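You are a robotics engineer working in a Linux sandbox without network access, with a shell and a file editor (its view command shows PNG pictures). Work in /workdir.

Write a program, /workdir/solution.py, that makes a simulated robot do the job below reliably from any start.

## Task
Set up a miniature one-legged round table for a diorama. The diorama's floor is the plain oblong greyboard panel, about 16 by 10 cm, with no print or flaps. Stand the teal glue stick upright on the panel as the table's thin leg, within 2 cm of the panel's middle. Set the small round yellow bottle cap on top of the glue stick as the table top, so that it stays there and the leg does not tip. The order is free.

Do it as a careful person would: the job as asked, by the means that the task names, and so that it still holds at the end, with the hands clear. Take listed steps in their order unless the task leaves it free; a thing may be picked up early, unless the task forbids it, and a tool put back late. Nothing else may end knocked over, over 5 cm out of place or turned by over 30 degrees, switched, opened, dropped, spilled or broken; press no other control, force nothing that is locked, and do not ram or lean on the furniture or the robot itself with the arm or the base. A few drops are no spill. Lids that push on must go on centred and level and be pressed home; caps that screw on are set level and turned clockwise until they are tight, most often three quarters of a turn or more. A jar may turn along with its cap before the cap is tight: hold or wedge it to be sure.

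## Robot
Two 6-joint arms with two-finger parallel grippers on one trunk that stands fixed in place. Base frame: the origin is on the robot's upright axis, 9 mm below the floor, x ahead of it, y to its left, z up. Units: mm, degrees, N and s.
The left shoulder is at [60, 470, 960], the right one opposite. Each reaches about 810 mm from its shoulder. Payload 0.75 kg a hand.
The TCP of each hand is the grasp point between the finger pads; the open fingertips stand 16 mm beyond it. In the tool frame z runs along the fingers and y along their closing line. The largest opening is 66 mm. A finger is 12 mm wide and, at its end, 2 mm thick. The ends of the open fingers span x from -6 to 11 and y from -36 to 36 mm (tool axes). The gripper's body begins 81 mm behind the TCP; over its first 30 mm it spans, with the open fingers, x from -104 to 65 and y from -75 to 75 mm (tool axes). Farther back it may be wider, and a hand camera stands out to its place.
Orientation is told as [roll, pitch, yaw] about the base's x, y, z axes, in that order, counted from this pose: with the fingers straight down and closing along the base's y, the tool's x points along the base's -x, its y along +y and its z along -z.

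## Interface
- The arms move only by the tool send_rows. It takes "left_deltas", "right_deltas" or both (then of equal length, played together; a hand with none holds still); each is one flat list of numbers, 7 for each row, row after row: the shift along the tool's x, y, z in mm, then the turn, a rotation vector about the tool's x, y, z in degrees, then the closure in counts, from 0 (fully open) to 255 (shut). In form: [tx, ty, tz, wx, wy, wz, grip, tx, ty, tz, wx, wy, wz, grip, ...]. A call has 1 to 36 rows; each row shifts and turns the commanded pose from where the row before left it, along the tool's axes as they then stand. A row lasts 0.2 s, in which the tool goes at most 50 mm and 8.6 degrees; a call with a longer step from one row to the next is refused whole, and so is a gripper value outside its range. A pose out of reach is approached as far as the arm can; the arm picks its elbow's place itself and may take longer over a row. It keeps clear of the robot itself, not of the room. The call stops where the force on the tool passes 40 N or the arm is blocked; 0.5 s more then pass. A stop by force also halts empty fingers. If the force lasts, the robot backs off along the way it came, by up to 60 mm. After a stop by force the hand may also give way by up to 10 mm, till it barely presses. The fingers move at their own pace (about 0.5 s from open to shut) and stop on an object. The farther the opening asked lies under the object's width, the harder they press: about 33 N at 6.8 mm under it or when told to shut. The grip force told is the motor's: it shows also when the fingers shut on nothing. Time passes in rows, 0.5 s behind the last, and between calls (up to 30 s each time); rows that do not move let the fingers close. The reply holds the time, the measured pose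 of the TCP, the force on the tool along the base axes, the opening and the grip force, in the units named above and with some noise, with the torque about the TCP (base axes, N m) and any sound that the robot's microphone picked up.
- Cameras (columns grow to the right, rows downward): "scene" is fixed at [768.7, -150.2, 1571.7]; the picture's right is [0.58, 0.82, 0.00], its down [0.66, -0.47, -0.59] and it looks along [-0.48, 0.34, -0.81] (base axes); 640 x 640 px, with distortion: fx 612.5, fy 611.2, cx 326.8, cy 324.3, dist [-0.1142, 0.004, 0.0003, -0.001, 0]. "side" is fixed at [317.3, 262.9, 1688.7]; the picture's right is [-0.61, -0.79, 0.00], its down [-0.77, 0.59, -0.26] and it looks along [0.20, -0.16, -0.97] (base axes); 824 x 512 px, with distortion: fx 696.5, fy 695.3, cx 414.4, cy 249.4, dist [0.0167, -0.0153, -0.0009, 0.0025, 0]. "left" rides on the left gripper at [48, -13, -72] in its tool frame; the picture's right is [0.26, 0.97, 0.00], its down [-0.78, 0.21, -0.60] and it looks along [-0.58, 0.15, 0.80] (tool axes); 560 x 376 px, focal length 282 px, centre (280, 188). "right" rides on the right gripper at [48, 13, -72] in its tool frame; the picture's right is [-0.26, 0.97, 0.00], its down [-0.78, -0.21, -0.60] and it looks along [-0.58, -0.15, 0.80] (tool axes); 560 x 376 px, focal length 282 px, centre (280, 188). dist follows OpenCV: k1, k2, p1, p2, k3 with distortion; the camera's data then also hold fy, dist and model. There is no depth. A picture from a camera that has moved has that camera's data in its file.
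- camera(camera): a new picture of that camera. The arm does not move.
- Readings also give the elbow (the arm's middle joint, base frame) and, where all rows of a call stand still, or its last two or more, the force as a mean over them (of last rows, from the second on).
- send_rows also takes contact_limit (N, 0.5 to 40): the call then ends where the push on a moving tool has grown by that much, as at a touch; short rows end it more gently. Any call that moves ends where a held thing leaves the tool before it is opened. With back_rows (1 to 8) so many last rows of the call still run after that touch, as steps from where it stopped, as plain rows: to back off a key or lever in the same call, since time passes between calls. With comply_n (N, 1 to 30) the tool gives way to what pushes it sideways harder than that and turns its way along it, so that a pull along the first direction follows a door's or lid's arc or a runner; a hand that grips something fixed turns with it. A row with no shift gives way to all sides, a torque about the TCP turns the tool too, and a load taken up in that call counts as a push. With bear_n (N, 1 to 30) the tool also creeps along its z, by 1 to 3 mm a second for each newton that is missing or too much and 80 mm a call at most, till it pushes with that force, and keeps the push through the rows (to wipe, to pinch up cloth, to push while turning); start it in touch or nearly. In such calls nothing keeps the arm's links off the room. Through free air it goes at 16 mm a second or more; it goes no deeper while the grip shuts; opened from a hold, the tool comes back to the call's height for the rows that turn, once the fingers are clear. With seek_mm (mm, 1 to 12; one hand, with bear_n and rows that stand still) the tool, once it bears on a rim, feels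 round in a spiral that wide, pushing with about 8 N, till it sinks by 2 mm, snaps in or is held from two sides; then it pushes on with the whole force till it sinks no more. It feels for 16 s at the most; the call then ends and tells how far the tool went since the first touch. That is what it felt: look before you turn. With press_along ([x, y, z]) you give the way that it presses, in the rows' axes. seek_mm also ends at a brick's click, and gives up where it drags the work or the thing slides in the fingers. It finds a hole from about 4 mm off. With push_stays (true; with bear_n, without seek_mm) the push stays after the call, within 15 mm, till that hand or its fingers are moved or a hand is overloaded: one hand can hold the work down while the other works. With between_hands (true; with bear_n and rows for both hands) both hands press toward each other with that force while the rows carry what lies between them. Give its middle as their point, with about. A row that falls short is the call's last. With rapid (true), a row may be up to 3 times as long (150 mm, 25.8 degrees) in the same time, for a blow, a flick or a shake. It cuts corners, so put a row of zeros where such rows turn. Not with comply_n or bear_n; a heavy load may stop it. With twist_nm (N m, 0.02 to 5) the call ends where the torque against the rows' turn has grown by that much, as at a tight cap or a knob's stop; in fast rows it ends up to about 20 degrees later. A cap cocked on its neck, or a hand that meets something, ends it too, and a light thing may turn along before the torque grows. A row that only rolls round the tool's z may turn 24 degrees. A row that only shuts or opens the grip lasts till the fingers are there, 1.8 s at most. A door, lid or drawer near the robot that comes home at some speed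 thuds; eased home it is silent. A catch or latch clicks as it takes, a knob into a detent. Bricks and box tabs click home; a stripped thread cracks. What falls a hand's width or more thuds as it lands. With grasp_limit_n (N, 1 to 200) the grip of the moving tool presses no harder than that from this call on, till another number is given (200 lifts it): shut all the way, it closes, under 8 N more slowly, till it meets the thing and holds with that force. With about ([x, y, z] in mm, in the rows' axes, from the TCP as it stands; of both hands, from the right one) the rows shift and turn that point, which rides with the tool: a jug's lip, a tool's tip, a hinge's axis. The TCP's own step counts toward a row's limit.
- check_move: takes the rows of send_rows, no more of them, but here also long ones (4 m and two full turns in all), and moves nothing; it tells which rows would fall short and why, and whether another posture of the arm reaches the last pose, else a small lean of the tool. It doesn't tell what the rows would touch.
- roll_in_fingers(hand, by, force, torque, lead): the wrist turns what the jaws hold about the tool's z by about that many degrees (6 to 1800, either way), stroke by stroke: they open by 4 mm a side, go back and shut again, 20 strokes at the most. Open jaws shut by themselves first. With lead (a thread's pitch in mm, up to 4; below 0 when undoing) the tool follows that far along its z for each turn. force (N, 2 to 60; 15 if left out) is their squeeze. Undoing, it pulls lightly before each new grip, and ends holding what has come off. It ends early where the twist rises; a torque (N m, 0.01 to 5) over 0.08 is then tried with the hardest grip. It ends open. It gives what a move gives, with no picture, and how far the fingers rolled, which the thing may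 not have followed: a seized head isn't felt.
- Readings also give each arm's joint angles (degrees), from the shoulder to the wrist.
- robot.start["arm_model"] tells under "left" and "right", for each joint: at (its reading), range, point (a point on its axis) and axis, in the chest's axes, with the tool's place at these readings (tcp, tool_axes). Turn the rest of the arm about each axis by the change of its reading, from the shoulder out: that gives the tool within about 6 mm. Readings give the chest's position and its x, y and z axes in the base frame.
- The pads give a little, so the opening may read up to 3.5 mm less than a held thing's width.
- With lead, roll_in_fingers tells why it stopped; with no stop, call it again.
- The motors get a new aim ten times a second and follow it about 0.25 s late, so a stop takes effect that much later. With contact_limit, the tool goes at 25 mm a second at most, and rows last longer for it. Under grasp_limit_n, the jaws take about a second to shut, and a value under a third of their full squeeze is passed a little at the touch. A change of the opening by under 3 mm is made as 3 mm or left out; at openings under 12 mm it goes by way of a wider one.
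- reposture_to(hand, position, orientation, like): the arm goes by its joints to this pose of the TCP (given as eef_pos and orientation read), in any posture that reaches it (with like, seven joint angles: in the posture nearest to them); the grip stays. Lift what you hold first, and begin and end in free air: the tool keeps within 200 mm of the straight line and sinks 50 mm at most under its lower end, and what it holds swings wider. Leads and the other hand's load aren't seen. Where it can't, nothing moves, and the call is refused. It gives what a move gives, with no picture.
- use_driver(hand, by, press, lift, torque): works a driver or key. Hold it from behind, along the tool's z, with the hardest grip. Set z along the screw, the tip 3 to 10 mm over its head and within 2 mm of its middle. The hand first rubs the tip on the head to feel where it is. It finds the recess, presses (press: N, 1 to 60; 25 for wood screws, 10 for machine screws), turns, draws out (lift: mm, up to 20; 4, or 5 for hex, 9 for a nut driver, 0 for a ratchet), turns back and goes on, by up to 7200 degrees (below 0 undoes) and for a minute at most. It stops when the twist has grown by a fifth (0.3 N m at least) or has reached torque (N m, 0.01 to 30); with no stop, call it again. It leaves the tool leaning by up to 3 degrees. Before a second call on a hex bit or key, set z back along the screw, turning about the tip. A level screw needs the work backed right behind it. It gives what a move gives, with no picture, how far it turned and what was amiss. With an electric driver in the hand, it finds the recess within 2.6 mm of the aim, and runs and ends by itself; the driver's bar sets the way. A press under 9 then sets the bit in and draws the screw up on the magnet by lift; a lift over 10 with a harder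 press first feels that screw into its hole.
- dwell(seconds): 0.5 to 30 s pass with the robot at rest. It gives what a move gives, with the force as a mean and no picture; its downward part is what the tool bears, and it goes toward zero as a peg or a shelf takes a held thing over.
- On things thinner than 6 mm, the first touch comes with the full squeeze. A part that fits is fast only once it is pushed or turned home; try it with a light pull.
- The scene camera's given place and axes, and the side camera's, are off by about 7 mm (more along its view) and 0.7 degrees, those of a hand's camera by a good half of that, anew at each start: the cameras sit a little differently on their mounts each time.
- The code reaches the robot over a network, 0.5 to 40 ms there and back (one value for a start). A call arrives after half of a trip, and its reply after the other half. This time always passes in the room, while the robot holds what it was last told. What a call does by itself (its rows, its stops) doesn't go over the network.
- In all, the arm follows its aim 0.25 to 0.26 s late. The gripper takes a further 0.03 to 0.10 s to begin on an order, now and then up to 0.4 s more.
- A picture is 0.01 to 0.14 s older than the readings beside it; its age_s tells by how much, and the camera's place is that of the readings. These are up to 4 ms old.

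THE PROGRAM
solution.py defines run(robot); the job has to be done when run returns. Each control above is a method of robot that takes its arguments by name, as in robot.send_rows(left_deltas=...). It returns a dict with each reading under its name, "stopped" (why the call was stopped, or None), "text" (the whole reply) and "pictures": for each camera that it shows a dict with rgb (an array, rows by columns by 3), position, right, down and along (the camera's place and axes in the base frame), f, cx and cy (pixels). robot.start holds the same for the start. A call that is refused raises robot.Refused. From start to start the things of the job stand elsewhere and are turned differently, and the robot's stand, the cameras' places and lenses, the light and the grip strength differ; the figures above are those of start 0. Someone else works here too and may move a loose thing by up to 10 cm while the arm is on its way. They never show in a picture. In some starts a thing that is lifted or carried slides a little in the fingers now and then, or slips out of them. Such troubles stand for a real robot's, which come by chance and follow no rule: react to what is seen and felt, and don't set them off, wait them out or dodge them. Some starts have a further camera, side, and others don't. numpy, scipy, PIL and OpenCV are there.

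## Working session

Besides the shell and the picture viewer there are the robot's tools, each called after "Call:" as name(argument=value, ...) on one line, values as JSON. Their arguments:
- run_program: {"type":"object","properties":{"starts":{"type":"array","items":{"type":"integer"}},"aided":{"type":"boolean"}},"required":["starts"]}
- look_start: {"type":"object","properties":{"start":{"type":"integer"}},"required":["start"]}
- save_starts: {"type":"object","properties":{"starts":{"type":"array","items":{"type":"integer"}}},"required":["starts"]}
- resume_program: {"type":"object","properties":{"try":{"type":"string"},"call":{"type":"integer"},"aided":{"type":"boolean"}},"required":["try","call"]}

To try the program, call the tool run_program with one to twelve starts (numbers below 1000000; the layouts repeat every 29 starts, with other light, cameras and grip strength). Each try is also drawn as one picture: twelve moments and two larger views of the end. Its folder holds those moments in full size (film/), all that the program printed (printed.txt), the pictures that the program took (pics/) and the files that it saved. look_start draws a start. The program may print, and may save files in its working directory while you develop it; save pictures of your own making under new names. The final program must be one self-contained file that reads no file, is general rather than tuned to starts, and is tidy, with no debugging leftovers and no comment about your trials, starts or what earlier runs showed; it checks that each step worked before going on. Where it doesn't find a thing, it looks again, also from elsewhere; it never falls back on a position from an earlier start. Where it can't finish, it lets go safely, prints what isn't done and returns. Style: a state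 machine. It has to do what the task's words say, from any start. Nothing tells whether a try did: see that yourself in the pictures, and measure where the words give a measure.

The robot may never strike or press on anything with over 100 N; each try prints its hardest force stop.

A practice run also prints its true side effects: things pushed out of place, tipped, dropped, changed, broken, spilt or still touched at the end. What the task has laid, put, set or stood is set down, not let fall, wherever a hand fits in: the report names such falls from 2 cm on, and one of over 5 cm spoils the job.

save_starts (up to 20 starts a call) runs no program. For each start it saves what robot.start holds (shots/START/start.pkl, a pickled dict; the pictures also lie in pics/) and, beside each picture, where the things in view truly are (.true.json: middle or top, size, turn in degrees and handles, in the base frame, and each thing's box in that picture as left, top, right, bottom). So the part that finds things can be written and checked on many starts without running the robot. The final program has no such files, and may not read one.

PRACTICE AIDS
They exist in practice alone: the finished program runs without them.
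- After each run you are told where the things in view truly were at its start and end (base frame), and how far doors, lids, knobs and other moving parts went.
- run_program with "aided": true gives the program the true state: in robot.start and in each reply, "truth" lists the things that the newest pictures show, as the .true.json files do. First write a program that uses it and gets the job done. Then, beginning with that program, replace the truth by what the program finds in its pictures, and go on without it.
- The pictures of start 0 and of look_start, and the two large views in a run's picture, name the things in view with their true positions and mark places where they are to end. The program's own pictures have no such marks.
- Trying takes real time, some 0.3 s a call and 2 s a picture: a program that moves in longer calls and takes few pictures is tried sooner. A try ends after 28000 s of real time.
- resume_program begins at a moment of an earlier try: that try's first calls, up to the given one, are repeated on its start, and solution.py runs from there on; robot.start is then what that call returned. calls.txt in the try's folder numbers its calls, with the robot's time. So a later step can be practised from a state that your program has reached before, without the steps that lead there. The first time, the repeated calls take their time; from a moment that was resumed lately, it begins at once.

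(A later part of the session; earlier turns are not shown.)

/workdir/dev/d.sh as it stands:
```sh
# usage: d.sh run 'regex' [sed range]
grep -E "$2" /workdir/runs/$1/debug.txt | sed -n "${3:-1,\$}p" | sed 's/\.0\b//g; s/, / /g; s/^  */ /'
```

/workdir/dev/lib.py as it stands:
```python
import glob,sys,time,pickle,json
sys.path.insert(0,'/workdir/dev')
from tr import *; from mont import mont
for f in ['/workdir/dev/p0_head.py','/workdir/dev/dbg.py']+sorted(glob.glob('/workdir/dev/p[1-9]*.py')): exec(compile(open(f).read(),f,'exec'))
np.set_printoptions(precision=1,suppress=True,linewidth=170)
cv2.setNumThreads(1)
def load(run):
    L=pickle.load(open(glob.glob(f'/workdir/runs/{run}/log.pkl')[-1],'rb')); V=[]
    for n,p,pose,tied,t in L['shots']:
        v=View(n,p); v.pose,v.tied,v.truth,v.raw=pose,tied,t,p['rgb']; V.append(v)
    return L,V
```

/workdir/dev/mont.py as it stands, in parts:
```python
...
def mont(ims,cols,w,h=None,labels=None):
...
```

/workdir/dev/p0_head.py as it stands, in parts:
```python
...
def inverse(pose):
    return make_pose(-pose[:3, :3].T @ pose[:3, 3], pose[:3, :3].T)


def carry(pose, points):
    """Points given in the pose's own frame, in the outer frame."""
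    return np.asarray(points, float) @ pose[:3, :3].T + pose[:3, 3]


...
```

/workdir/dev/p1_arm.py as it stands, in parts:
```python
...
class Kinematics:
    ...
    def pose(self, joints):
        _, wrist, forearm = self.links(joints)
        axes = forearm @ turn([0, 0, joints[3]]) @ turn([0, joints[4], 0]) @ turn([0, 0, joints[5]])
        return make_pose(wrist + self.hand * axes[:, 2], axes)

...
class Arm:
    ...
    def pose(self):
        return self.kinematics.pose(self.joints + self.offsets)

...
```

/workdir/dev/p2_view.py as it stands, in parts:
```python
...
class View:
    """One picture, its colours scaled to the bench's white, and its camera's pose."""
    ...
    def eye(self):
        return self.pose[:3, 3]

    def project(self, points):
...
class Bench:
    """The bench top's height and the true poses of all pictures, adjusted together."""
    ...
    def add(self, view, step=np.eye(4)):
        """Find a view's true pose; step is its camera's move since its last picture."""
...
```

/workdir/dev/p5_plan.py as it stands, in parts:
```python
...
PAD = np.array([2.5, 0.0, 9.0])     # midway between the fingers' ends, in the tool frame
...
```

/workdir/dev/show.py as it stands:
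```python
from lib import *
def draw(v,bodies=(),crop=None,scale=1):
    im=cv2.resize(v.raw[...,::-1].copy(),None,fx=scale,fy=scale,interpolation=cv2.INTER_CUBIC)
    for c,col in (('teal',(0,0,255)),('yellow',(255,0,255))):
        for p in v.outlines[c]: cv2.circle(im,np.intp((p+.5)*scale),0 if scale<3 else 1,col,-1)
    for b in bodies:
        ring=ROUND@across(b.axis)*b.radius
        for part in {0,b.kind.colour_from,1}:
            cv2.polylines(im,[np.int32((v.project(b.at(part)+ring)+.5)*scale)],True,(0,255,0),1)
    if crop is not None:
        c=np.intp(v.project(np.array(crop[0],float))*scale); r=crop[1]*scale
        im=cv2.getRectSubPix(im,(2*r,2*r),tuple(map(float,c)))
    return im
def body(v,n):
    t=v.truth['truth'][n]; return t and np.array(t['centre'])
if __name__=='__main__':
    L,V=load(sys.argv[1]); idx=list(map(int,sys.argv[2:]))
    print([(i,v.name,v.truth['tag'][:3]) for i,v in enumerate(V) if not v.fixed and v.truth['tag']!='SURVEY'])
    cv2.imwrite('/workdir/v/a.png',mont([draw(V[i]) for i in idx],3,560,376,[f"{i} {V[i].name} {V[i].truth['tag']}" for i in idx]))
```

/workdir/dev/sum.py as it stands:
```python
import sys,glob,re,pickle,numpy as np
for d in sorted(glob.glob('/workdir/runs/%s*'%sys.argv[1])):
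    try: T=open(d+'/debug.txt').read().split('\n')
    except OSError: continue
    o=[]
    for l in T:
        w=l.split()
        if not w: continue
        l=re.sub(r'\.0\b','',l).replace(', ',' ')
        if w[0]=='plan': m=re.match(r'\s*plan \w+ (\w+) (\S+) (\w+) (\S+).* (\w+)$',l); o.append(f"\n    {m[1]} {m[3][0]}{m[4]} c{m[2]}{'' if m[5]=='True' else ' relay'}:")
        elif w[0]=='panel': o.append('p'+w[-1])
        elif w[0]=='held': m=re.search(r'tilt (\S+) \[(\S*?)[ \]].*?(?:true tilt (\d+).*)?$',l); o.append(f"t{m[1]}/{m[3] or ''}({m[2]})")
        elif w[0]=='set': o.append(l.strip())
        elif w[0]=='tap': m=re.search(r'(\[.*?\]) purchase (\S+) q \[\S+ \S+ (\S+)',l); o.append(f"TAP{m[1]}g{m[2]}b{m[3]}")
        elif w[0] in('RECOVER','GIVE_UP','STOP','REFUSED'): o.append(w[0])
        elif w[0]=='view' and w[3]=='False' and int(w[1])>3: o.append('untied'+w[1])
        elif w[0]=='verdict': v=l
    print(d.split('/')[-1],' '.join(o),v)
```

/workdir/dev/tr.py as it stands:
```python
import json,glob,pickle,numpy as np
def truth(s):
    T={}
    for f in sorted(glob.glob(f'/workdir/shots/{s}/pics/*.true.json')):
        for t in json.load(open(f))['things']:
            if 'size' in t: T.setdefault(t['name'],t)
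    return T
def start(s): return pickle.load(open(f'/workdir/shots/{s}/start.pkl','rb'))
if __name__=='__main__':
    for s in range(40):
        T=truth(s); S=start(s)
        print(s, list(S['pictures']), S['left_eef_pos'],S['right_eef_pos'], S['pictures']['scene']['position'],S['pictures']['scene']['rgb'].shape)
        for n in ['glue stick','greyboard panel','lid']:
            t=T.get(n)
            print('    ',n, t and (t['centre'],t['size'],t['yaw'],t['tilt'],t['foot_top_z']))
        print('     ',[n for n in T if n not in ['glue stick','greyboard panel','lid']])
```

Call:
run_program(starts=[69,74,75,76,77,78,79,80], aided=true)

```text
start 69: the program ran to its end; ended at 277 s after 177 calls; force stops 0; side effects: none; picture: runs/020_start69/film.png
truly, at the start (base frame, mm): glue stick middle [459.0, 221.0, 857.0], turned -7.0 degrees; greyboard panel middle [523.0, 22.0, 810.0], turned 178.0 degrees; lid middle [566.0, -95.0, 815.0], turned 88.0 degrees; lot stamp middle [639.0, 353.0, 846.0], turned 178.0 degrees
truly, at the end (base frame, mm): glue stick middle [523.0, 21.0, 859.0], turned 14.0 degrees; greyboard panel middle [523.0, 22.0, 810.0], turned 178.0 degrees; lid middle [524.0, 21.0, 904.0], turned 68.0 degrees; grey cord middle [556.0, -389.0, 811.0]; water bottle middle [519.0, 598.0, 915.0], turned -138.0 degrees; lot stamp middle [639.0, 353.0, 846.0], turned 178.0 degrees
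truly, parts that move: blank wall turns from 0 (shut) to 90 (open) degrees: 0 at the start, 0 to 0 on the way, 0 at the end; blank wall turns from 0 (shut) to 90 (open) degrees: 0 at the start, 0 to 0 on the way, 0 at the end; blank wall turns from 0 (shut) to 90 (open) degrees: 0 at the start, 0 to 0 on the way, 0 at the end; blank wall turns from 0 (shut) to 90 (open) degrees: 0 at the start, 0 to 0 on the way, 0 at the end; tape roll turns from 0 (shut) to 360 (open) degrees: 0 at the start, 0 to 0 on the way, 0 at the end; blank wall turns from 0 (shut) to 90 (open) degrees: 0 at the start, 0 to 0 on the way, 0 at the end; blank wall turns from 0 (shut) to 90 (open) degrees: 0 at the start, 0 to 0 on the way, 0 at the end; blank wall turns from 0 (shut) to 90 (open) degrees: 0 at the start, 0 to 0 on the way, 0 at the end
Setback in CARRY: the left arm was stopped (stopped in row 12 (left hand): the held thing left the tool; the commanded pose is now the measured one)
Setback in CARRY: the left arm was stopped (stopped in row 9 (left hand): the held thing left the tool; the commanded pose is now the measured one)
Done: the stick stands 1 mm from the panel's middle with the cap on top.

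start 74: the program ran to its end; ended at 445 s after 230 calls; force stops 0; side effects: none; picture: runs/020_start74/film.png
truly, at the start (base frame, mm): glue stick middle [512.0, 201.0, 843.0], turned 30.0 degrees; greyboard panel middle [569.0, 1.0, 793.0], turned 63.0 degrees; lid middle [569.0, -177.0, 799.0], turned 96.0 degrees; water bottle middle [568.0, 471.0, 899.0], turned -48.0 degrees; grey cord middle [616.0, -309.0, 794.0]; grey card tray middle [680.0, 647.0, 810.0], turned 106.0 degrees; grey card tray middle [699.0, 769.0, 810.0], turned 82.0 degrees; blank wall middle [677.0, 1.0, 793.0], turned to 0.0 degrees (shut 0.0, open 90.0)
truly, at the end (base frame, mm): glue stick middle [574.0, -7.0, 845.0], turned 160.0 degrees; greyboard panel middle [569.0, 1.0, 793.0], turned 63.0 degrees; lid middle [574.0, -7.0, 892.0], turned 168.0 degrees; water bottle middle [568.0, 471.0, 899.0], turned -48.0 degrees; lot stamp middle [586.0, 277.0, 830.0], turned -174.0 degrees; long lilac cover middle [631.0, -560.0, 971.0], turned 138.0 degrees; long lilac cover middle [626.0, -556.0, 952.0], turned 138.0 degrees; long lilac cover middle [627.0, -552.0, 944.0], turned 138.0 degrees; long lilac cover middle [628.0, -556.0, 954.0], turned 138.0 degrees; long lilac cover middle [632.0, -559.0, 966.0], turned 138.0 degrees; long lilac cover middle [630.0, -559.0, 961.0], turned 138.0 degrees; long lilac cover middle [633.0, -561.0, 968.0], turned 137.0 degrees; long lilac cover middle [634.0, -562.0, 973.0], turned 138.0 degrees; long lilac cover middle [626.0, -552.0, 940.0], turned 138.0 degrees; long lilac cover middle [626.0, -550.0, 937.0], turned 138.0 degrees; long lilac cover middle [628.0, -557.0, 949.0], turned 138.0 degrees
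truly, parts that move: blank wall turns from 0 (shut) to 90 (open) degrees: 0 at the start, 0 to 0 on the way, 0 at the end; blank wall turns from 0 (shut) to 90 (open) degrees: 0 at the start, 0 to 0 on the way, 0 at the end; tape roll turns from 0 (shut) to 360 (open) degrees: 0 at the start, 0 to 0 on the way, 0 at the end; blank wall turns from 0 (shut) to 90 (open) degrees: 0 at the start, 0 to 0 on the way, 0 at the end; blank wall turns from 0 (shut) to 90 (open) degrees: 0 at the start, 0 to 0 on the way, 0 at the end; blank wall turns from 0 (shut) to 90 (open) degrees: 0 at the start, 0 to 0 on the way, 0 at the end; blank wall turns from 0 (shut) to 90 (open) degrees: 0 at the start, 0 to 0 on the way, 0 at the end; blank wall turns from 0 (shut) to 90 (open) degrees: 0 at the start, 0 to 0 on the way, 0 at the end
Setback in CARRY: the left arm was stopped (stopped in row 8 (left hand): the held thing left the tool; the commanded pose is now the measured one)
Done: the stick stands 3 mm from the panel's middle with the cap on top.

start 75: the simulator could not run this start; take another

start 76: the program ran to its end; ended at 313 s after 169 calls; force stops 0; side effects: none; picture: runs/020_start76/film.png
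truly, at the start (base frame, mm): glue stick middle [526.0, 61.0, 839.0], turned 117.0 degrees; greyboard panel middle [567.0, -76.0, 794.0], turned 164.0 degrees; lid middle [554.0, -175.0, 800.0], turned 84.0 degrees; water bottle middle [638.0, 549.0, 900.0], turned -12.0 degrees; grey cord middle [567.0, -436.0, 795.0]; blank wall middle [681.0, -163.0, 794.0], turned to 0.0 degrees (shut 0.0, open 90.0)
truly, at the end (base frame, mm): glue stick middle [563.0, -85.0, 841.0], turned 127.0 degrees; greyboard panel middle [567.0, -76.0, 794.0], turned 164.0 degrees; lid middle [563.0, -85.0, 883.0], turned 2.0 degrees; grey cord middle [567.0, -436.0, 795.0]
truly, parts that move: blank wall turns from 0 (shut) to 90 (open) degrees: 0 at the start, 0 to 0 on the way, 0 at the end; blank wall turns from 0 (shut) to 90 (open) degrees: 0 at the start, 0 to 0 on the way, 0 at the end; tape roll turns from 0 (shut) to 360 (open) degrees: 0 at the start, 0 to 0 on the way, 0 at the end; blank wall turns from 0 (shut) to 90 (open) degrees: 0 at the start, 0 to 0 on the way, 0 at the end; blank wall turns from 0 (shut) to 90 (open) degrees: 0 at the start, 0 to 0 on the way, 0 at the end; blank wall turns from 0 (shut) to 90 (open) degrees: 0 at the start, 0 to 0 on the way, 0 at the end; blank wall turns from 0 (shut) to 90 (open) degrees: 0 at the start, 0 to 0 on the way, 0 at the end; blank wall turns from 0 (shut) to 90 (open) degrees: 0 at the start, 0 to 0 on the way, 0 at the end
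Done: the stick stands 10 mm from the panel's middle with the cap on top.

start 77: the program ran to its end; ended at 159 s after 118 calls; force stops 0; side effects: none; picture: runs/020_start77/film.png
truly, at the start (base frame, mm): glue stick middle [446.0, 154.0, 839.0], turned -73.0 degrees; greyboard panel middle [494.0, 44.0, 794.0], turned 107.0 degrees; lid middle [369.0, -190.0, 800.0], turned 92.0 degrees; lot stamp middle [417.0, 261.0, 831.0], turned -178.0 degrees; water bottle middle [326.0, 406.0, 900.0], turned 14.0 degrees; blank wall middle [616.0, -116.0, 794.0], turned to 0.0 degrees (shut 0.0, open 90.0); greyboard blank middle [682.0, -122.0, 794.0], turned 86.0 degrees; grey cord middle [486.0, -404.0, 795.0]; blank wall middle [687.0, -56.0, 794.0], turned to 0.0 degrees (shut 0.0, open 90.0); blank wall middle [677.0, -188.0, 794.0], turned to 0.0 degrees (shut 0.0, open 90.0); tape roll middle [705.0, 90.0, 866.0], turned to 0.0 degrees (shut 0.0, open 360.0)
truly, at the end (base frame, mm): glue stick middle [493.0, 45.0, 841.0], turned 56.0 degrees; greyboard panel middle [494.0, 44.0, 794.0], turned 107.0 degrees; lid middle [495.0, 46.0, 883.0], turned -155.0 degrees; water bottle middle [326.0, 406.0, 900.0], turned 14.0 degrees; lot stamp middle [417.0, 261.0, 831.0], turned -178.0 degrees; grey cord middle [486.0, -404.0, 795.0]; long lilac cover middle [534.0, -675.0, 975.0], turned 134.0 degrees
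truly, parts that move: blank wall turns from 0 (shut) to 90 (open) degrees: 0 at the start, 0 to 0 on the way, 0 at the end; blank wall turns from 0 (shut) to 90 (open) degrees: 0 at the start, 0 to 0 on the way, 0 at the end; blank wall turns from 0 (shut) to 90 (open) degrees: 0 at the start, 0 to 0 on the way, 0 at the end; tape roll turns from 0 (shut) to 360 (open) degrees: 0 at the start, 0 to 0 on the way, 0 at the end; blank wall turns from 0 (shut) to 90 (open) degrees: 0 at the start, 0 to 0 on the way, 0 at the end; blank wall turns from 0 (shut) to 90 (open) degrees: 0 at the start, 0 to 0 on the way, 0 at the end; blank wall turns from 0 (shut) to 90 (open) degrees: 0 at the start, 0 to 0 on the way, 0 at the end; blank wall turns from 0 (shut) to 90 (open) degrees: 0 at the start, 0 to 0 on the way, 0 at the end
Done: the stick stands 1 mm from the panel's middle with the cap on top.

start 78: the program ran to its end; ended at 443 s after 245 calls; force stops 0; side effects: none; picture: runs/020_start78/film.png
truly, at the start (base frame, mm): glue stick middle [467.0, 250.0, 815.0], turned 85.0 degrees; greyboard panel middle [495.0, 76.0, 805.0], turned 113.0 degrees; lid middle [449.0, -144.0, 810.0], turned 95.0 degrees; lot stamp middle [469.0, 310.0, 841.0], turned -175.0 degrees; grey cord middle [530.0, -321.0, 806.0]; blank wall middle [616.0, -62.0, 804.0], turned to 0.0 degrees (shut 0.0, open 90.0); blank wall middle [681.0, -129.0, 804.0], turned to 0.0 degrees (shut 0.0, open 90.0); greyboard blank middle [682.0, -63.0, 804.0], turned 89.0 degrees; blank wall middle [683.0, 3.0, 804.0], turned to 0.0 degrees (shut 0.0, open 90.0); tape dispenser middle [728.0, -235.0, 851.0], turned 11.0 degrees; blank wall middle [607.0, 373.0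, 804.0], turned to 0.0 degrees (shut 0.0, open 90.0); blank wall middle [608.0, 374.0, 806.0], turned to 0.0 degrees (shut 0.0, open 90.0); blank wall middle [608.0, 379.0, 807.0], turned to 0.0 degrees (shut 0.0, open 90.0); blank wall middle [609.0, 380.0, 809.0], turned to 0.0 degrees (shut 0.0, open 90.0); water bottle middle [368.0, 589.0, 910.0], turned -27.0 degrees; tape roll middle [691.0, 150.0, 876.0], turned to 0.0 degrees (shut 0.0, open 360.0)
truly, at the end (base frame, mm): glue stick middle [493.0, 77.0, 857.0], turned 104.0 degrees; greyboard panel middle [495.0, 76.0, 805.0], turned 113.0 degrees; lid middle [493.0, 77.0, 904.0], turned 63.0 degrees; lot stamp middle [469.0, 310.0, 841.0], turned -175.0 degrees; water bottle middle [368.0, 589.0, 910.0], turned -27.0 degrees; grey cord middle [530.0, -321.0, 806.0]; long lilac cover middle [566.0, -622.0, 982.0], turned 137.0 degrees; long lilac cover middle [562.0, -614.0, 956.0], turned 137.0 degrees; long lilac cover middle [561.0, -618.0, 963.0], turned 138.0 degrees; long lilac cover middle [563.0, -618.0, 965.0], turned 137.0 degrees; long lilac cover middle [566.0, -621.0, 977.0], turned 138.0 degrees; long lilac cover middle [565.0, -620.0, 972.0], turned 138.0 degrees; long lilac cover middle [561.0, -612.0, 948.0], turned 137.0 degrees; long lilac cover middle [561.0, -613.0, 951.0], turned 138.0 degrees; long lilac cover middle [567.0, -623.0, 980.0], turned 137.0 degrees; long lilac cover middle [559.0, -609.0, 939.0], turned 137.0 degrees
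truly, parts that move: blank wall turns from 0 (shut) to 90 (open) degrees: 0 at the start, 0 to 0 on the way, 0 at the end; blank wall turns from 0 (shut) to 90 (open) degrees: 0 at the start, 0 to 0 on the way, 0 at the end; blank wall turns from 0 (shut) to 90 (open) degrees: 0 at the start, 0 to 0 on the way, 0 at the end; blank wall turns from 0 (shut) to 90 (open) degrees: 0 at the start, 0 to 0 on the way, 0 at the end; blank wall turns from 0 (shut) to 90 (open) degrees: 0 at the start, 0 to 0 on the way, 0 at the end; blank wall turns from 0 (shut) to 90 (open) degrees: 0 at the start, 0 to 0 on the way, 0 at the end; blank wall turns from 0 (shut) to 90 (open) degrees: 0 at the start, 0 to 0 on the way, 0 at the end; tape roll turns from 0 (shut) to 360 (open) degrees: 0 at the start, 0 to 0 on the way, 0 at the end
Setback in APPROACH: the glue stick is not seen where it was
Setback in GRASP: the bottle cap is not in the fingers
Setback in GRASP: the bottle cap is not in the fingers
Setback in GRASP: the bottle cap is not in the fingers
Done: the stick stands 2 mm from the panel's middle with the cap on top.

start 79: the program ran to its end; ended at 207 s after 129 calls; force stops 0; side effects: none; picture: runs/020_start79/film.png
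truly, at the start (base frame, mm): glue stick middle [525.0, -64.0, 850.0], turned -127.0 degrees; greyboard panel middle [522.0, -172.0, 806.0], turned 94.0 degrees; lid middle [454.0, -336.0, 812.0], turned 85.0 degrees; lot stamp middle [555.0, 106.0, 843.0], turned 175.0 degrees; grey cord middle [477.0, -447.0, 807.0]; water bottle middle [559.0, 302.0, 912.0], turned 36.0 degrees; long lilac cover middle [443.0, -687.0, 957.0], turned 127.0 degrees; long lilac cover middle [441.0, -682.0, 940.0], turned 127.0 degrees; long lilac cover middle [442.0, -685.0, 950.0], turned 127.0 degrees; long lilac cover middle [440.0, -680.0, 933.0], turned 127.0 degrees; long lilac cover middle [442.0, -687.0, 952.0], turned 127.0 degrees; long lilac cover middle [442.0, -684.0, 945.0], turned 127.0 degrees; long lilac cover middle [443.0, -691.0, 967.0], turned 127.0 degrees; long lilac cover middle [439.0, -678.0, 926.0], turned 126.0 degrees; long lilac cover middle [441.0, -691.0, 964.0], turned 128.0 degrees; long lilac cover middle [445.0, -696.0, 984.0], turned 127.0 degrees
truly, at the end (base frame, mm): glue stick middle [529.0, -176.0, 852.0], turned -178.0 degrees; greyboard panel middle [523.0, -172.0, 806.0], turned 94.0 degrees; lid middle [530.0, -176.0, 894.0], turned 116.0 degrees; water bottle middle [559.0, 302.0, 912.0], turned 36.0 degrees; grey cord middle [477.0, -447.0, 807.0]; long lilac cover middle [443.0, -687.0, 957.0], turned 127.0 degrees; long lilac cover middle [445.0, -696.0, 984.0], turned 127.0 degrees; long lilac cover middle [446.0, -695.0, 979.0], turned 127.0 degrees; long lilac cover middle [442.0, -685.0, 950.0], turned 127.0 degrees; long lilac cover middle [442.0, -687.0, 952.0], turned 127.0 degrees; long lilac cover middle [445.0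, -694.0, 974.0], turned 127.0 degrees; long lilac cover middle [441.0, -682.0, 940.0], turned 127.0 degrees; long lilac cover middle [447.0, -692.0, 969.0], turned 127.0 degrees; long lilac cover middle [442.0, -684.0, 945.0], turned 127.0 degrees; long lilac cover middle [446.0, -697.0, 981.0], turned 127.0 degrees; long lilac cover middle [448.0, -698.0, 986.0], turned 127.0 degrees
truly, parts that move: blank wall turns from 0 (shut) to 90 (open) degrees: 0 at the start, 0 to 0 on the way, 0 at the end; blank wall turns from 0 (shut) to 90 (open) degrees: 0 at the start, 0 to 0 on the way, 0 at the end; tape roll turns from 0 (shut) to 360 (open) degrees: 0 at the start, 0 to 0 on the way, 0 at the end; blank wall turns from 0 (shut) to 90 (open) degrees: 0 at the start, 0 to 0 on the way, 0 at the end; blank wall turns from 0 (shut) to 90 (open) degrees: 0 at the start, 0 to 0 on the way, 0 at the end; blank wall turns from 0 (shut) to 90 (open) degrees: 0 at the start, 0 to 0 on the way, 0 at the end
Done: the stick stands 8 mm from the panel's middle with the cap on top.

start 80: the program ran to its end; ended at 137 s after 92 calls; force stops 0; side effects: none; picture: runs/020_start80/film.png
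truly, at the start (base frame, mm): glue stick middle [416.0, 234.0, 857.0], turned 85.0 degrees; greyboard panel middle [487.0, 131.0, 810.0], turned -156.0 degrees; lid middle [393.0, -94.0, 816.0], turned 93.0 degrees; lot stamp middle [433.0, 359.0, 847.0], turned -177.0 degrees; blank wall middle [648.0, -15.0, 810.0], turned to 0.0 degrees (shut 0.0, open 90.0); greyboard blank middle [714.0, -19.0, 810.0], turned 87.0 degrees; blank wall middle [710.0, -85.0, 810.0], turned to 0.0 degrees (shut 0.0, open 90.0); grey cord middle [571.0, -322.0, 811.0]; blank wall middle [718.0, 47.0, 810.0], turned to 0.0 degrees (shut 0.0, open 90.0); water bottle middle [449.0, 620.0, 916.0], turned -98.0 degrees; tape roll middle [733.0, 193.0, 881.0], turned to 0.0 degrees (shut 0.0, open 360.0)
truly, at the end (base frame, mm): glue stick middle [486.0, 131.0, 859.0], turned 81.0 degrees; greyboard panel middle [487.0, 131.0, 810.0], turned -156.0 degrees; lid middle [485.0, 131.0, 903.0], turned 165.0 degrees; lot stamp middle [433.0, 359.0, 847.0], turned -177.0 degrees; long lilac cover middle [573.0, -573.0, 988.0], turned 135.0 degrees; long lilac cover middle [569.0, -569.0, 968.0], turned 135.0 degrees; long lilac cover middle [574.0, -572.0, 983.0], turned 135.0 degrees; long lilac cover middle [569.0, -564.0, 961.0], turned 135.0 degrees; long lilac cover middle [571.0, -569.0, 971.0], turned 135.0 degrees; long lilac cover middle [573.0, -571.0, 978.0], turned 135.0 degrees; long lilac cover middle [575.0, -574.0, 985.0], turned 134.0 degrees; long lilac cover middle [576.0, -575.0, 990.0], turned 135.0 degrees; long lilac cover middle [569.0, -564.0, 956.0], turned 135.0 degrees; long lilac cover middle [569.0, -563.0, 954.0], turned 135.0 degrees; long lilac cover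 middle [574.0, -569.0, 973.0], turned 135.0 degrees; long lilac cover middle [575.0, -573.0, 980.0], turned 135.0 degrees
truly, parts that move: blank wall turns from 0 (shut) to 90 (open) degrees: 0 at the start, 0 to 0 on the way, 0 at the end; blank wall turns from 0 (shut) to 90 (open) degrees: 0 at the start, 0 to 0 on the way, 0 at the end; blank wall turns from 0 (shut) to 90 (open) degrees: 0 at the start, 0 to 0 on the way, 0 at the end; tape roll turns from 0 (shut) to 360 (open) degrees: 0 at the start, 0 to 0 on the way, 0 at the end; blank wall turns from 0 (shut) to 90 (open) degrees: 0 at the start, 0 to 0 on the way, 0 at the end; blank wall turns from 0 (shut) to 90 (open) degrees: 0 at the start, 0 to 0 on the way, 0 at the end; blank wall turns from 0 (shut) to 90 (open) degrees: 0 at the start, 0 to 0 on the way, 0 at the end; blank wall turns from 0 (shut) to 90 (open) degrees: 0 at the start, 0 to 0 on the way, 0 at the end
Done: the stick stands 2 mm from the panel's middle with the cap on top.
```

```bash
cd /workdir; python dev/sum.py 020
```

```text
020_start69 p1.33 
    stick l-37.5 c1.1: STOP RECOVER p1.70 
    stick l-37.5 c23.2: STOP RECOVER p1.89 
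    stick l-60 c4.3: t1/2(0.7) p1.09 t0.4/1(0.7) set [0.1 -0.4 1.3] p1.13 
    cap r37.5 c3.8: t0.9/0(0.7) t0.3/1(0.7) TAP[0.2 0.8 -1.1]g10.9b42 t0.8/1(0.7) t0.2/1(0.7) TAP[-0.1 -1.3 -6.7]g11b42 t1.2/2(0.7) p1.14   verdict 0.9 [1 -0.4 -4.1] 1.7
020_start74 p0.87 p0.95 
    stick l-45 c2.5: t0.6/0(0.5) p0.83 t0.4/1(0.5) p0.34 t24.2/1(0.8) t0.7/25(0.8) t0.4/25(0.8) set [-1.6 1.5 -4.2] p1.29 
    stick l112.5 c9.9 relay: STOP RECOVER p1.51 
    stick l105 c9.8 relay: t89.5/90(0) t95/90(0.1) t90/82(0.1) t90.2/90(0.2) t93.3/90(0.1) t85/87(0.2) t93/92(0.3) t90.3/89(0.2) set [0 -0.1 2.1] p1.34 
    stick l-60 c3.2: t0.8/1(0.4) p0.31 t0.5/1(0.3) p0.84 t0.6/1(0.3) set [-0 -0.4 0.1] p0.77 
    cap r45 c5.3: t1.3/1(0.7) t0/1(0.6) TAP[-1.1 -1.3 -8.8]g9.8b43 t1.6/2(0.8) p0.89   verdict 2.8 [-0 -0.7 -3.7] 3.5
020_start76 p1.39 
    stick r-45 c3: t7.3/0(0.3) p0.95 t0.3/8(0.6) set [0.6 1.1 2.1] p1.20 
    cap r-37.5 c12.8: t2.5/2(0.8) t0.5/0(0.8) TAP[0.3 -0.2 -0.3]g11.2b46 t1.2/1(0.8) t0.2/1(0.8) TAP[0.5 0.3 -0.2]g10.9b45 t0.9/1(0.8) t0.1/2(0.8) TAP[-1.3 -1.9 -5.3]g10.8b45 t1.3/3(0.8) p1.17   verdict 9.8 [0 -0 -4.5] 0.6
020_start77 p1.61 
    stick l15 c7.1: t1.5/2(0.7) p1.86 t0.4/1(0.7) set [0.9 -0.4 -0.3] p1.66 
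    cap r37.5 c4: t0.9/1(0.6) t0.3/1(0.7) TAP[-0.3 -2.3 -4.5]g10.6b45 t0.5/2(0.7) p1.68   verdict 1.1 [1.1 1.2 -4] 1.5
020_start78 p1.13 
    stick l-67.5 c95.2 relay: RECOVER p1.66 
    stick l97.5 c11.9 relay: t82.7/91(0.5) t84.7/98(0.5) t90.1/104(0.5) t100.2/104(0.6) t90.1/94(0.6) t90.1/94(0.6) set [-0.5 0.6 -2.1] p1.34 
    stick l-60 c2.3: t0.9/0(0.8) p0.90 t0.4/1(1) set [-0.6 0.6 -1.2] p1.26 
    cap r15 c5.4 relay: RECOVER p1.22 
    cap r7.5 c5.4 relay: RECOVER p1.09 
    cap r7.5 c5.5 relay: RECOVER p1.09 
    cap r7.5 c5.6 relay: t0.9/0(0.7) t0.3/1(0.7) set [0.4 0.7 1.1] p1.06 
    cap l22.5 c1.2: t1.1/0(0.8) t0.7/1(0.8) TAP[0.1 0.2 -5]g9b54 t1.2/2(0.8) p1.09   verdict 1.9 [-0.2 -0.2 -4.5] 1.8
020_start79 p1.55 
    stick r-30 c1.1: t0.6/1(0.4) p1.36 t5.3/1(0.5) t0.4/5(0.8) p1.32 t0.3/4(0.6) set [-0.1 0.3 1.1] p1.47 
    cap r-30 c1.4: t12.6/0(0.7) t0.5/12(0.7) TAP[0.9 0.8 2.1]g11.3b63 t0.6/12(0.7) t0.3/12(0.7) TAP[-1.5 0.9 -6.1]g11.5b63 t1.1/11(0.7) p1.35   verdict 7.7 [0.3 0.1 -4.3] 1.8
020_start80 p1.24 
    stick l7.5 c1: t0.5/0(0.7) p1.22 t0.9/1(0.7) set [-0.3 0.4 0.1] p1.12 
    cap l-30 c1.9: t0.7/1(0.7) t0.1/0(0.7) TAP[0.2 -0.2 -5.9]g11b62 t1.1/1(0.7) p1.12   verdict 2 [-0.8 -0.4 -4.3] 0.6
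```

```bash
cd /workdir/dev; export OMP_NUM_THREADS=1
sh d.sh 020_start74 'held|in hand|view .* left|close' 1,16 | cut -c1-160; sh d.sh 020_start78 '' | grep -B3 -A3 gripped | sed -n '17,40p' | cut -c1-150;  sh d.sh 020_start79 'held|in hand|refit' 10,16 | cut -c1-150; cat > pick.py <<'E'
from show import *
ims=[];lab=[]
for a in sys.argv[1:]:
    run,tags=a.split(':'); L,V=load(run)
    idx=[i for i,v in enumerate(V) if not v.fixed and v.truth['gap']<40]
    for k in map(int,tags.split(',')):
        i=idx[k]; v=V[i]; c=carry(v.pose@inverse(v.truth['mount']),PAD)
        ims.append(cv2.resize(draw(v,crop=(c,130),scale=3),(300,300),interpolation=cv2.INTER_AREA)); lab.append(f"{run[4:]} {i} {v.truth['tag'][:3]}")
cv2.imwrite('/workdir/v/a.png',mont(ims,4,300,300,lab))
E
python pick.py 020_start74:0,1,2,3 020_start78:10,11,13 020_start79:6
```

```text
 view 1 left True [(0 194 203)] 796.9 [-0.6 -1.6 1.3 0.7 -2 1.8]
 view 5 left True [(0 406 447) (3 389 448) (2 95 112)] 796.4 [-1.8 -0.4 0.2 1.2 -2.2 0.5]
 view 9 left True [(4 583 619) (3 437 479) (5 319 364)] 796.1 [-1.4 -0.1 0.1 1.1 -2.3 1]
 view 12 left True [(7 211 227) (0 192 226) (9 199 227)] 796 [-1 -0.1 -0.2 0.7 -1.2 1.9]
 close [511.8 197.5 846.3] tilt 0 d 25.6 h 100.5 sup [0.8 1 0 0.6 0.8 1 0 0.6 1] ERR [-0.2 -3.5 3.3] true tilt 0 [27 26 101]
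 view 13 left True [(12 279 301) (3 151 161) (0 143 161)] 795.8 [-1 -0.4 0.1 0.5 -1.2 1.9]
 close [511.7 197.5 846.3] tilt 0 d 25.7 h 100.5 sup [0.8 1 0 0.6 0.8 1 0 0.6 1 1] ERR [-0.3 -3.5 3.3] true tilt 0 [27 26 101]
 view 14 left True [(12 155 164) (13 246 274) (7 84 90) (0 78 87)] 795.5 [-1 -0.5 0.3 0.4 -1.3 1.9]
 in hand [-9.6 -0.3 22.1] [510.9 198 847] tilt 0 d 25.7 h 100.5 sup [0.7] ERR [-0.1 -3 4] true tilt 0 [27 26 101]
 view 15 left True [(4 93 125) (7 95 126) (12 31 51)] 795.3 [-1.1 -0.8 1.1 2.3 -1.8 0.4]
 held [-16.6 -0.2 29.8] [40.2 -0 -40.8] tilt 0.6 [0.5 0.5 0.5 -0.1] gap 25.3 [575 -3.6 861.1] tilt 0.6 d 25.7 h 100.5 sup [] ERR [-1 -1.6 5.1] true tilt 0 [27 2
 view 19 left True [(15 306 333) (4 103 147) (7 112 147)] 795.3 [-1.1 -0.8 1.1 2.3 -2 0.5]
 held [-16.9 -0.1 29.7] [40.2 -0 -40.8] tilt 0.4 [0.5 0.5 0.7 -0.3] gap 25.3 [574 -7.8 872.3] tilt 0.4 d 25.7 h 100.5 sup [] ERR [-1 -0.8 4.3] true tilt 1 [27 2
 view 23 left True [(15 324 350) (4 87 113) (3 87 109)] 795.3 [-1 -0.8 1 2.2 -1.8 0.5]
 held [-1.6 0.6 41.8] [19.2 -0 -54] tilt 24.2 [0.8] gap 25.3 [592 -16 853] tilt 24.2 d 25.7 h 100.5 sup [] ERR [16 -12 6] true tilt 1 [27 26 101]
 view 24 left True [(7 65 76) (0 66 76) (9 56 65)] 795.3 [-1 -0.4 0.2 1.4 -1.6 1.1]
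GRASP 75 s
 move right [445.1 -142.5 836.7] miss [-3 -1.1 -2.2] [-0.2 0.4 0] F 12.4 q [40 39 84 -0 43 2]
 move right [447.2 -140.7 826.7] miss [1 -0.7 0.3] [-0.2 -0.2 0.2] F 14.3 q [40 41 83 -1 42 2]
 gripped 0 [2.4 0.2 3.1]
 view 52 right True [(2 40 41) (51 54 57) (49 19 20) (30 20 20)] 806.6 [0.2 1.7 -2.2 0.1 -0.2 -1.6]
 in hand [4.3 1.8 16.2] [448.7 -139.1 813.5] tilt 0 d 30.6 h 12.3 sup [0] ERR [-2.3 2.9 3.5] true tilt 0 [32 32 13]
RECOVER 75 s
--
GRASP 215 s
 move right [449.3 -138.7 836] miss [0.4 0.2 0.3] [-0 -0.3 0.1] F 6.3 q [39 44 73 3 56 -21]
 move right [449.9 -137.6 826] miss [0.2 0.4 -0.7] [-0.1 -0.2 0.1] F 5.4 q [39 46 73 3 55 -21]
 gripped 0 [0.3 0.5 -1.1]
 view 59 right True [(2 28 31) (58 42 49) (57 64 72) (56 13 13)] 806.6 [0.6 1.7 -2.1 0.2 -0.5 -1.3]
 in hand [3.9 0.2 12.4] [449.3 -138.7 812.7] tilt 0 d 30.5 h 12.3 sup [-1] ERR [-7.7 -9.7 2.7] true tilt 0 [32 32 13]
RECOVER 215 s
--
GRASP 227 s
 move right [454.6 -125.9 836] miss [-1 0.5 -0.4] [-0 0.3 -0.1] F 5.2 q [42 47 69 -4 58 26]
 move right [455.8 -125.4 826] miss [-1.7 -0.7 -1.6] [-0.4 0.4 0.2] F 6.9 q [42 48 69 -4 57 26]
 gripped 0 [-0.5 0.4 -1.1]
 view 66 right True [(2 24 24) (65 34 39) (52 39 46) (63 10 10)] 806.6 [-0.2 1.7 -2.1 0.5 -0.1 -2.5]
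 in hand [2.8 -0.5 12.3] [454.6 -125.9 812.7] tilt 0 d 30.5 h 12.3 sup [-0.3] ERR [-22.4 -8.9 2.7] true tilt 0 [32 32 13]
RECOVER 227 s
--
 in hand [0.5 -0.6 12.7] [456.2 -336.1 806.7] tilt 0 d 30.7 h 11.9 sup [0.7] ERR [2.2 -0.1 -5.3] true tilt 0 [32 32 13]
 refit 2 4 0.89
 held [0.2 -0.4 12.2] [38.5 -0 -42.4] tilt 12.6 [0.7 0.6 -0 -0.2] gap 30.8 [501.1 -150.7 928.1] tilt 12.6 d 30.7 h 11.9 sup [] ERR [1.1 1.3 -4.9] true
 refit 0 4 0.72
 held [0.2 -0.5 12.2] [38.1 -0 -42.8] tilt 0.5 [0.7 0.5 -0.5 0] gap 30.8 [530.2 -175.1 908.3] tilt 0.5 d 30.7 h 11.9 sup [] ERR [2.2 0.9 -4.7] true ti
 refit 0 4 0.73
 held [0.5 -0.6 12.1] [38.1 -0 -42.8] tilt 0.6 [0.7] gap 30.8 [531.6 -174 901.4] tilt 0.6 d 30.7 h 11.9 sup [] ERR [1.6 1 -4.6] true tilt 12 [32 32 13
```

View /workdir/v/a.png

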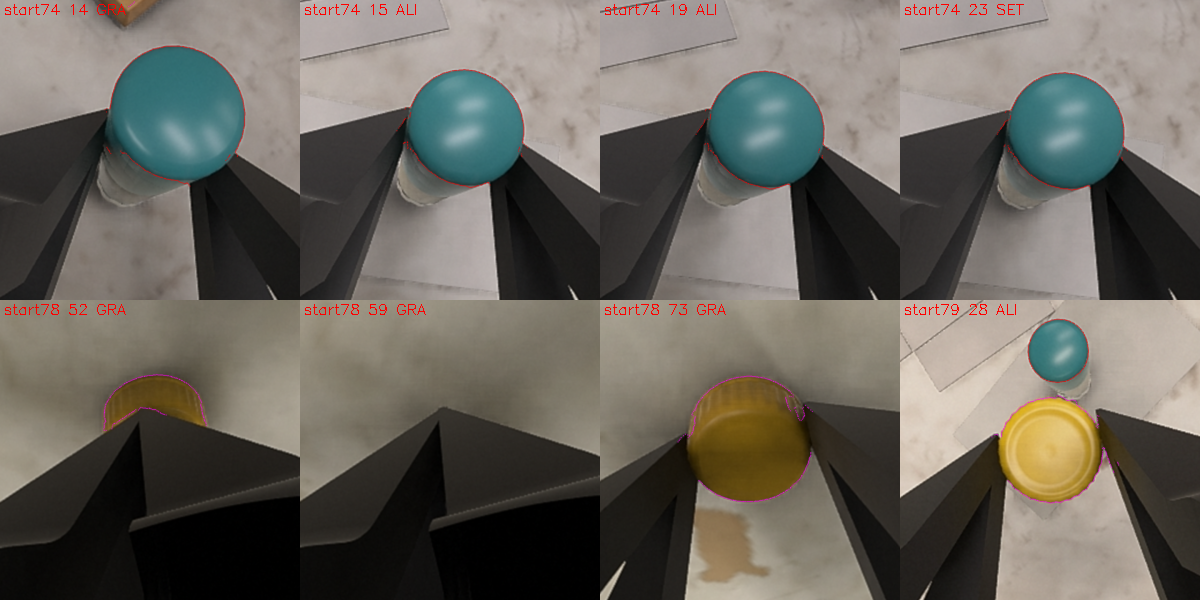

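```bash
cd /workdir/dev; export OMP_NUM_THREADS=1; for r in 020_start78 020_start79 020_start69 020_start74 020_start76 019_start71; do for s in left right; do echo $r $s $(sh d.sh $r "mount $s" | sed 's/ mount [a-z]* //' | sort | uniq -c | sort -rn | head -3 | tr -s ' ' | tr '\n' ';'); done; done; sh d.sh 020_start78 '^[A-Z]' | sed -n '28,38p' | tr '\n' ' '; sh d.sh 020_start78 'in hand|gripped' | tail -4 | cut -c1-60; python - <<'E'
from show import *
ims=[];lab=[]
for run,side in (('020_start78','right'),('020_start78','left'),('020_start79','right')):
    L,V=load(run); v=[v for v in V[4:] if v.name==side][0]; m=v.truth['mount']; im=v.raw[...,::-1].copy()
    for y in (-33,33):
      for x,z in ((8.5,14.7),(-3.5,14.7)):
        p=v.project(carry(v.pose@inverse(m),[x,y,z])); cv2.circle(im,np.intp(p),2,(0,0,255),-1)
    ims.append(im[40:240,100:460])
cv2.imwrite('/workdir/v/a.png',np.hstack(ims))
E
```

```text
020_start78 left 1 [-7 2.4 6.3] 1.4; 1 [-6.1 1.8 5.4] 0; 1 [-6 1.9 5.4] 0;
020_start78 right 3 [-8.4 3.3 -1.7] 10.3; 2 [-8.3 3.3 -1.8] 10.1; 2 [-8.3 3.3 -1.6] 10.3;
020_start79 left 3 [-3.9 -2 -3.9] 17.9; 1 [3.6 -0.8 0.1] 0.3; 1 [3.5 -0.5 1.3] 0.2;
020_start79 right 1 [4.5 1.2 -0.4] 0.4; 1 [4.4 1.7 -1] 0.2; 1 [4.3 1.5 -1.1] 0.6;
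020_start69 left 2 [-4.9 -1.6 -7.4] 13.9; 2 [-4.8 -1.7 -7.5] 13.9; 1 [-7.8 3.7 3.1] 11;
020_start69 right 2 [-6.5 2.2 -6.4] 10.9; 1 [0.1 3.9 -8.4] 0.8; 1 [0.1 3.7 -8.2] 0.7;
020_start74 left 2 [-6.2 -2.5 -2.8] 14.1; 1 [-6.3 -2.5 -2.8] 14.1; 1 [-6.2 -2.6 -2.8] 14.1;
020_start74 right 2 [-8.2 3.1 -2.3] 10; 2 [-8 3.3 -2.1] 10.7; 2 [-8 3.2 -2.3] 10.4;
020_start76 left 2 [-5.6 -1.9 -7] 13; 1 [-5.8 -1.8 -6.4] 13.1; 1 [-5.7 -1.9 -7.1] 13;
020_start76 right 1 [0.8 1.2 -2.7] 0.2; 1 [0.7 1.1 -3.2] 0.3; 1 [0.7 0.9 -3.3] 0.3;
019_start71 left 1 [-6.2 -3.1 -0.3] 15.4; 1 [-6.2 -2.9 -0.3] 15.4; 1 [-6 -2.9 -0.9] 15.3;
019_start71 right 4 [-1 1.3 -9.8] 20; 1 [3.8 -2.4 -20.7] 19.2; 1 [1.4 3.5 -14.6] 19.8;
RELEASE 64 s SURVEY 64 s DECIDE 71 s APPROACH 73 s GRASP 75 s RECOVER 75 s SURVEY 75 s DECIDE 82 s APPROACH 84 s GRASP 215 s RECOVER 215 s  gripped 30.7 [-0.2 0 -1]
 in hand [3 -0.4 11.2] [474.8 -114.8 813.8] tilt 0 d 30.5 h 
 gripped 30.7 [1.2 -0.5 1.8]
 in hand [5.2 0.2 13.6] [380.8 -57.4 813.8] tilt 0 d 30.6 h 
```

View /workdir/v/a.png

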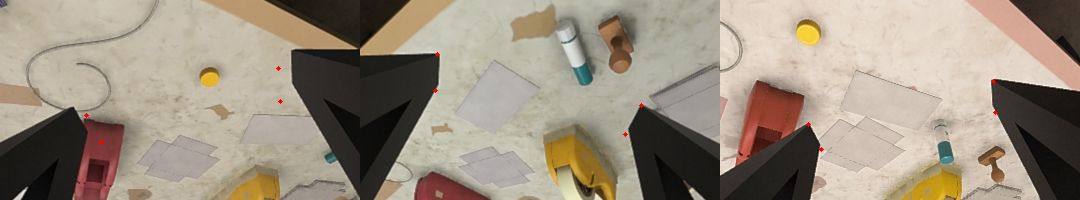

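```bash
cd /workdir/dev; export OMP_NUM_THREADS=1; python - <<'E'
import glob,re,numpy as np
for d in sorted(glob.glob('/workdir/runs/019*')+glob.glob('/workdir/runs/020*')):
    try: T=open(d+'/debug.txt').read()
    except OSError: continue
    o=d[-2:]
    for s in('left','right'):
        M=np.array([[*eval(a),float(b)] for a,b in re.findall(r'mount %s (\[.*?\]) (\S+)'%s,T)]); G=M[M[:,3]<2]
        o+=f"  {s} {len(G)}/{len(M)} first4 {(M[:4,3]<2).sum()} {np.median(G,0).round(1) if len(G) else ''} ptp {np.ptp(G[:,2]).round(1) if len(G) else ''}"
    print(re.sub(' +',' ',o))
E
cat > replay.py <<'E'
from lib import *
L,V=load(sys.argv[1]); B=Bench(800.); last={}
for i,(s,w) in enumerate(zip(L['shots'],V)):
    v=View(s[0],s[1]); step=inverse(last[v.name])@w.pose if v.name in last and not v.fixed else np.eye(4); last[v.name]=w.pose
    t=time.process_time(); B.add(v,step); t=time.process_time()-t
    if t>2.5: print(i,v.name,t)
    if i>int(sys.argv[2]): break
E
python replay.py 020_start78 59; sh d.sh 020_start78 '' | awk '/^APPROACH 84/,/^GRASP 215/' | cut -c1-170; grep -n '' ../runs/020_start78/calls.txt | sed -n '128,140p' | cut -c1-100
```

```text
68 left 17/17 first4 4 [-1.1 4.2 -0.2 0.3] ptp 1.5 right 14/14 first4 4 [ 1.3 -0.1 -2.4 0.5] ptp 3.7
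69 left 0/2 first4 0 ptp right 1/2 first4 1 [ -5.2 -1.6 -27.4 1.3] ptp 0.0
70 left 8/8 first4 4 [-1.4 -0.7 0.2 0. ] ptp 1.5 right 7/7 first4 4 [-0.7 5.3 4.8 0.3] ptp 0.6
71 left 5/8 first4 3 [-1.5 0.1 7.3 0.1] ptp 0.7 right 0/7 first4 0 ptp 
72 left 5/8 first4 3 [ 3.8 4. -1.3 0.7] ptp 1.5 right 2/8 first4 2 [ 4.9 -1. -6.1 0.5] ptp 6.6
73 left 8/8 first4 4 [-3. 0.1 0.2 0. ] ptp 1.2 right 0/9 first4 0 ptp 
69 left 1/15 first4 0 [-2.2 3. 3. 0.5] ptp 0.0 right 3/9 first4 1 [ 0.1 3.7 -8.4 0.8] ptp 19.2
74 left 10/18 first4 3 [-2. -0.1 5.3 0.1] ptp 1.2 right 4/19 first4 2 [-3.2 3.6 -1.4 0.2] ptp 0.6
76 left 0/9 first4 0 ptp right 5/8 first4 3 [ 0.7 0.9 -3.1 0.3] ptp 1.1
77 left 4/8 first4 4 [-1.1 1.7 0.3 0.3] ptp 0.7 right 3/7 first4 2 [ 1.3 4.3 -0.5 0.6] ptp 9.3
78 left 18/18 first4 4 [-5.7 1.8 5.4 0. ] ptp 1.3 right 10/25 first4 2 [-8.1 -2.2 9.6 0.7] ptp 2.5
79 left 2/9 first4 2 [ 3.6 -0.6 0.7 0.2] ptp 1.2 right 8/8 first4 4 [ 4.2 1.4 -0.5 0.4] ptp 0.8
80 left 6/8 first4 4 [ 0.4 0.8 -2.7 0.4] ptp 1.1 right 1/7 first4 1 [ 7.8 -4. -5. 0.7] ptp 0.0
APPROACH 84 s
 route lift 0 0 0
 move right [445.4 -145.4 896] miss [1.1 -1.4 -1.2] [0.1 -0 0.1] F 17.3 q [37 39 70 3 66 -22]
 mount right [-7.9 -2.3 9.3] 0.7
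 view 57 right True [(56 172 197) (2 184 226) (50 353 384) (34 247 279)] 806.6 [0.6 1.5 -1.6 0.3 -0.9 -1.4]
 close [449.3 -138.7 812.7] tilt 0 d 30.5 h 12.3 sup [0.9 0.7 0.8 0.9 0.9] ERR [-1.7 3.3 2.7] true tilt 0 [32 32 13]
 move right [448.1 -140.7 854] miss [1.4 -0.4 -0.2] [0.1 -0.2 0.2] F 6.4 q [39 43 73 3 59 -21]
 mount right [-8.1 -2.1 9.8] 0.7
 view 58 right True [(57 342 431) (2 104 140) (56 141 163) (34 181 210)] 806.6 [0.6 1.6 -1.8 0.3 -0.7 -1.5]
 close [449.3 -138.7 812.7] tilt 0 d 30.5 h 12.3 sup [0.9 0.7 0.8 0.9 0.9 0.9] ERR [-1.7 3.3 2.7] true tilt 0 [32 32 13]
GRASP 215 s
128:128 253.3 s send_rows
129:129 254.8 s send_rows
130:130 255.8 s send_rows
131:131 259.2 s send_rows
132:132 259.3 s camera
133:133 260.6 s send_rows
134:134 262.1 s send_rows
135:135 263.0 s reposture_to
136:136 264.1 s send_rows
137:137 266.4 s send_rows
138:138 268.8 s reposture_to
139:139 272.9 s send_rows
140:140 273.1 s camera
```

```bash
cd /workdir/dev; export OMP_NUM_THREADS=1; for r in ../runs/020_*; do awk '{d=$2-p; p=$2; if(d>14) printf "%s %.0f %s; ", $1,d,$4} END{print ""}' $r/calls.txt; done; python - <<'E'
from show import *
ims=[];lab=[]
for run,side in (('020_start69','left'),('019_start71','right'),('020_start80','right')):
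    L,V=load(run); W=[v for v in V if v.name==side and v.truth['gap']>63]
    for im in (W[1].rgb,W[3].rgb,np.max([w.soft for w in W[:4]],axis=0)):
        ims.append(np.uint8((im[20:220,90:470,::-1]*200).clip(0,255)))
cv2.imwrite('/workdir/v/a.png',np.vstack([np.hstack(ims[i:i+3]) for i in (0,3,6)]))
E
```

```text
177 30 camera; 
99 32 send_rows; 
164 37 send_rows; 166 29 camera; 167 30 camera; 

126 31 send_rows; 
129 30 camera; 
awk: fatal: cannot open file `../runs/020_start75/calls.txt' for reading: No such file or directory
```

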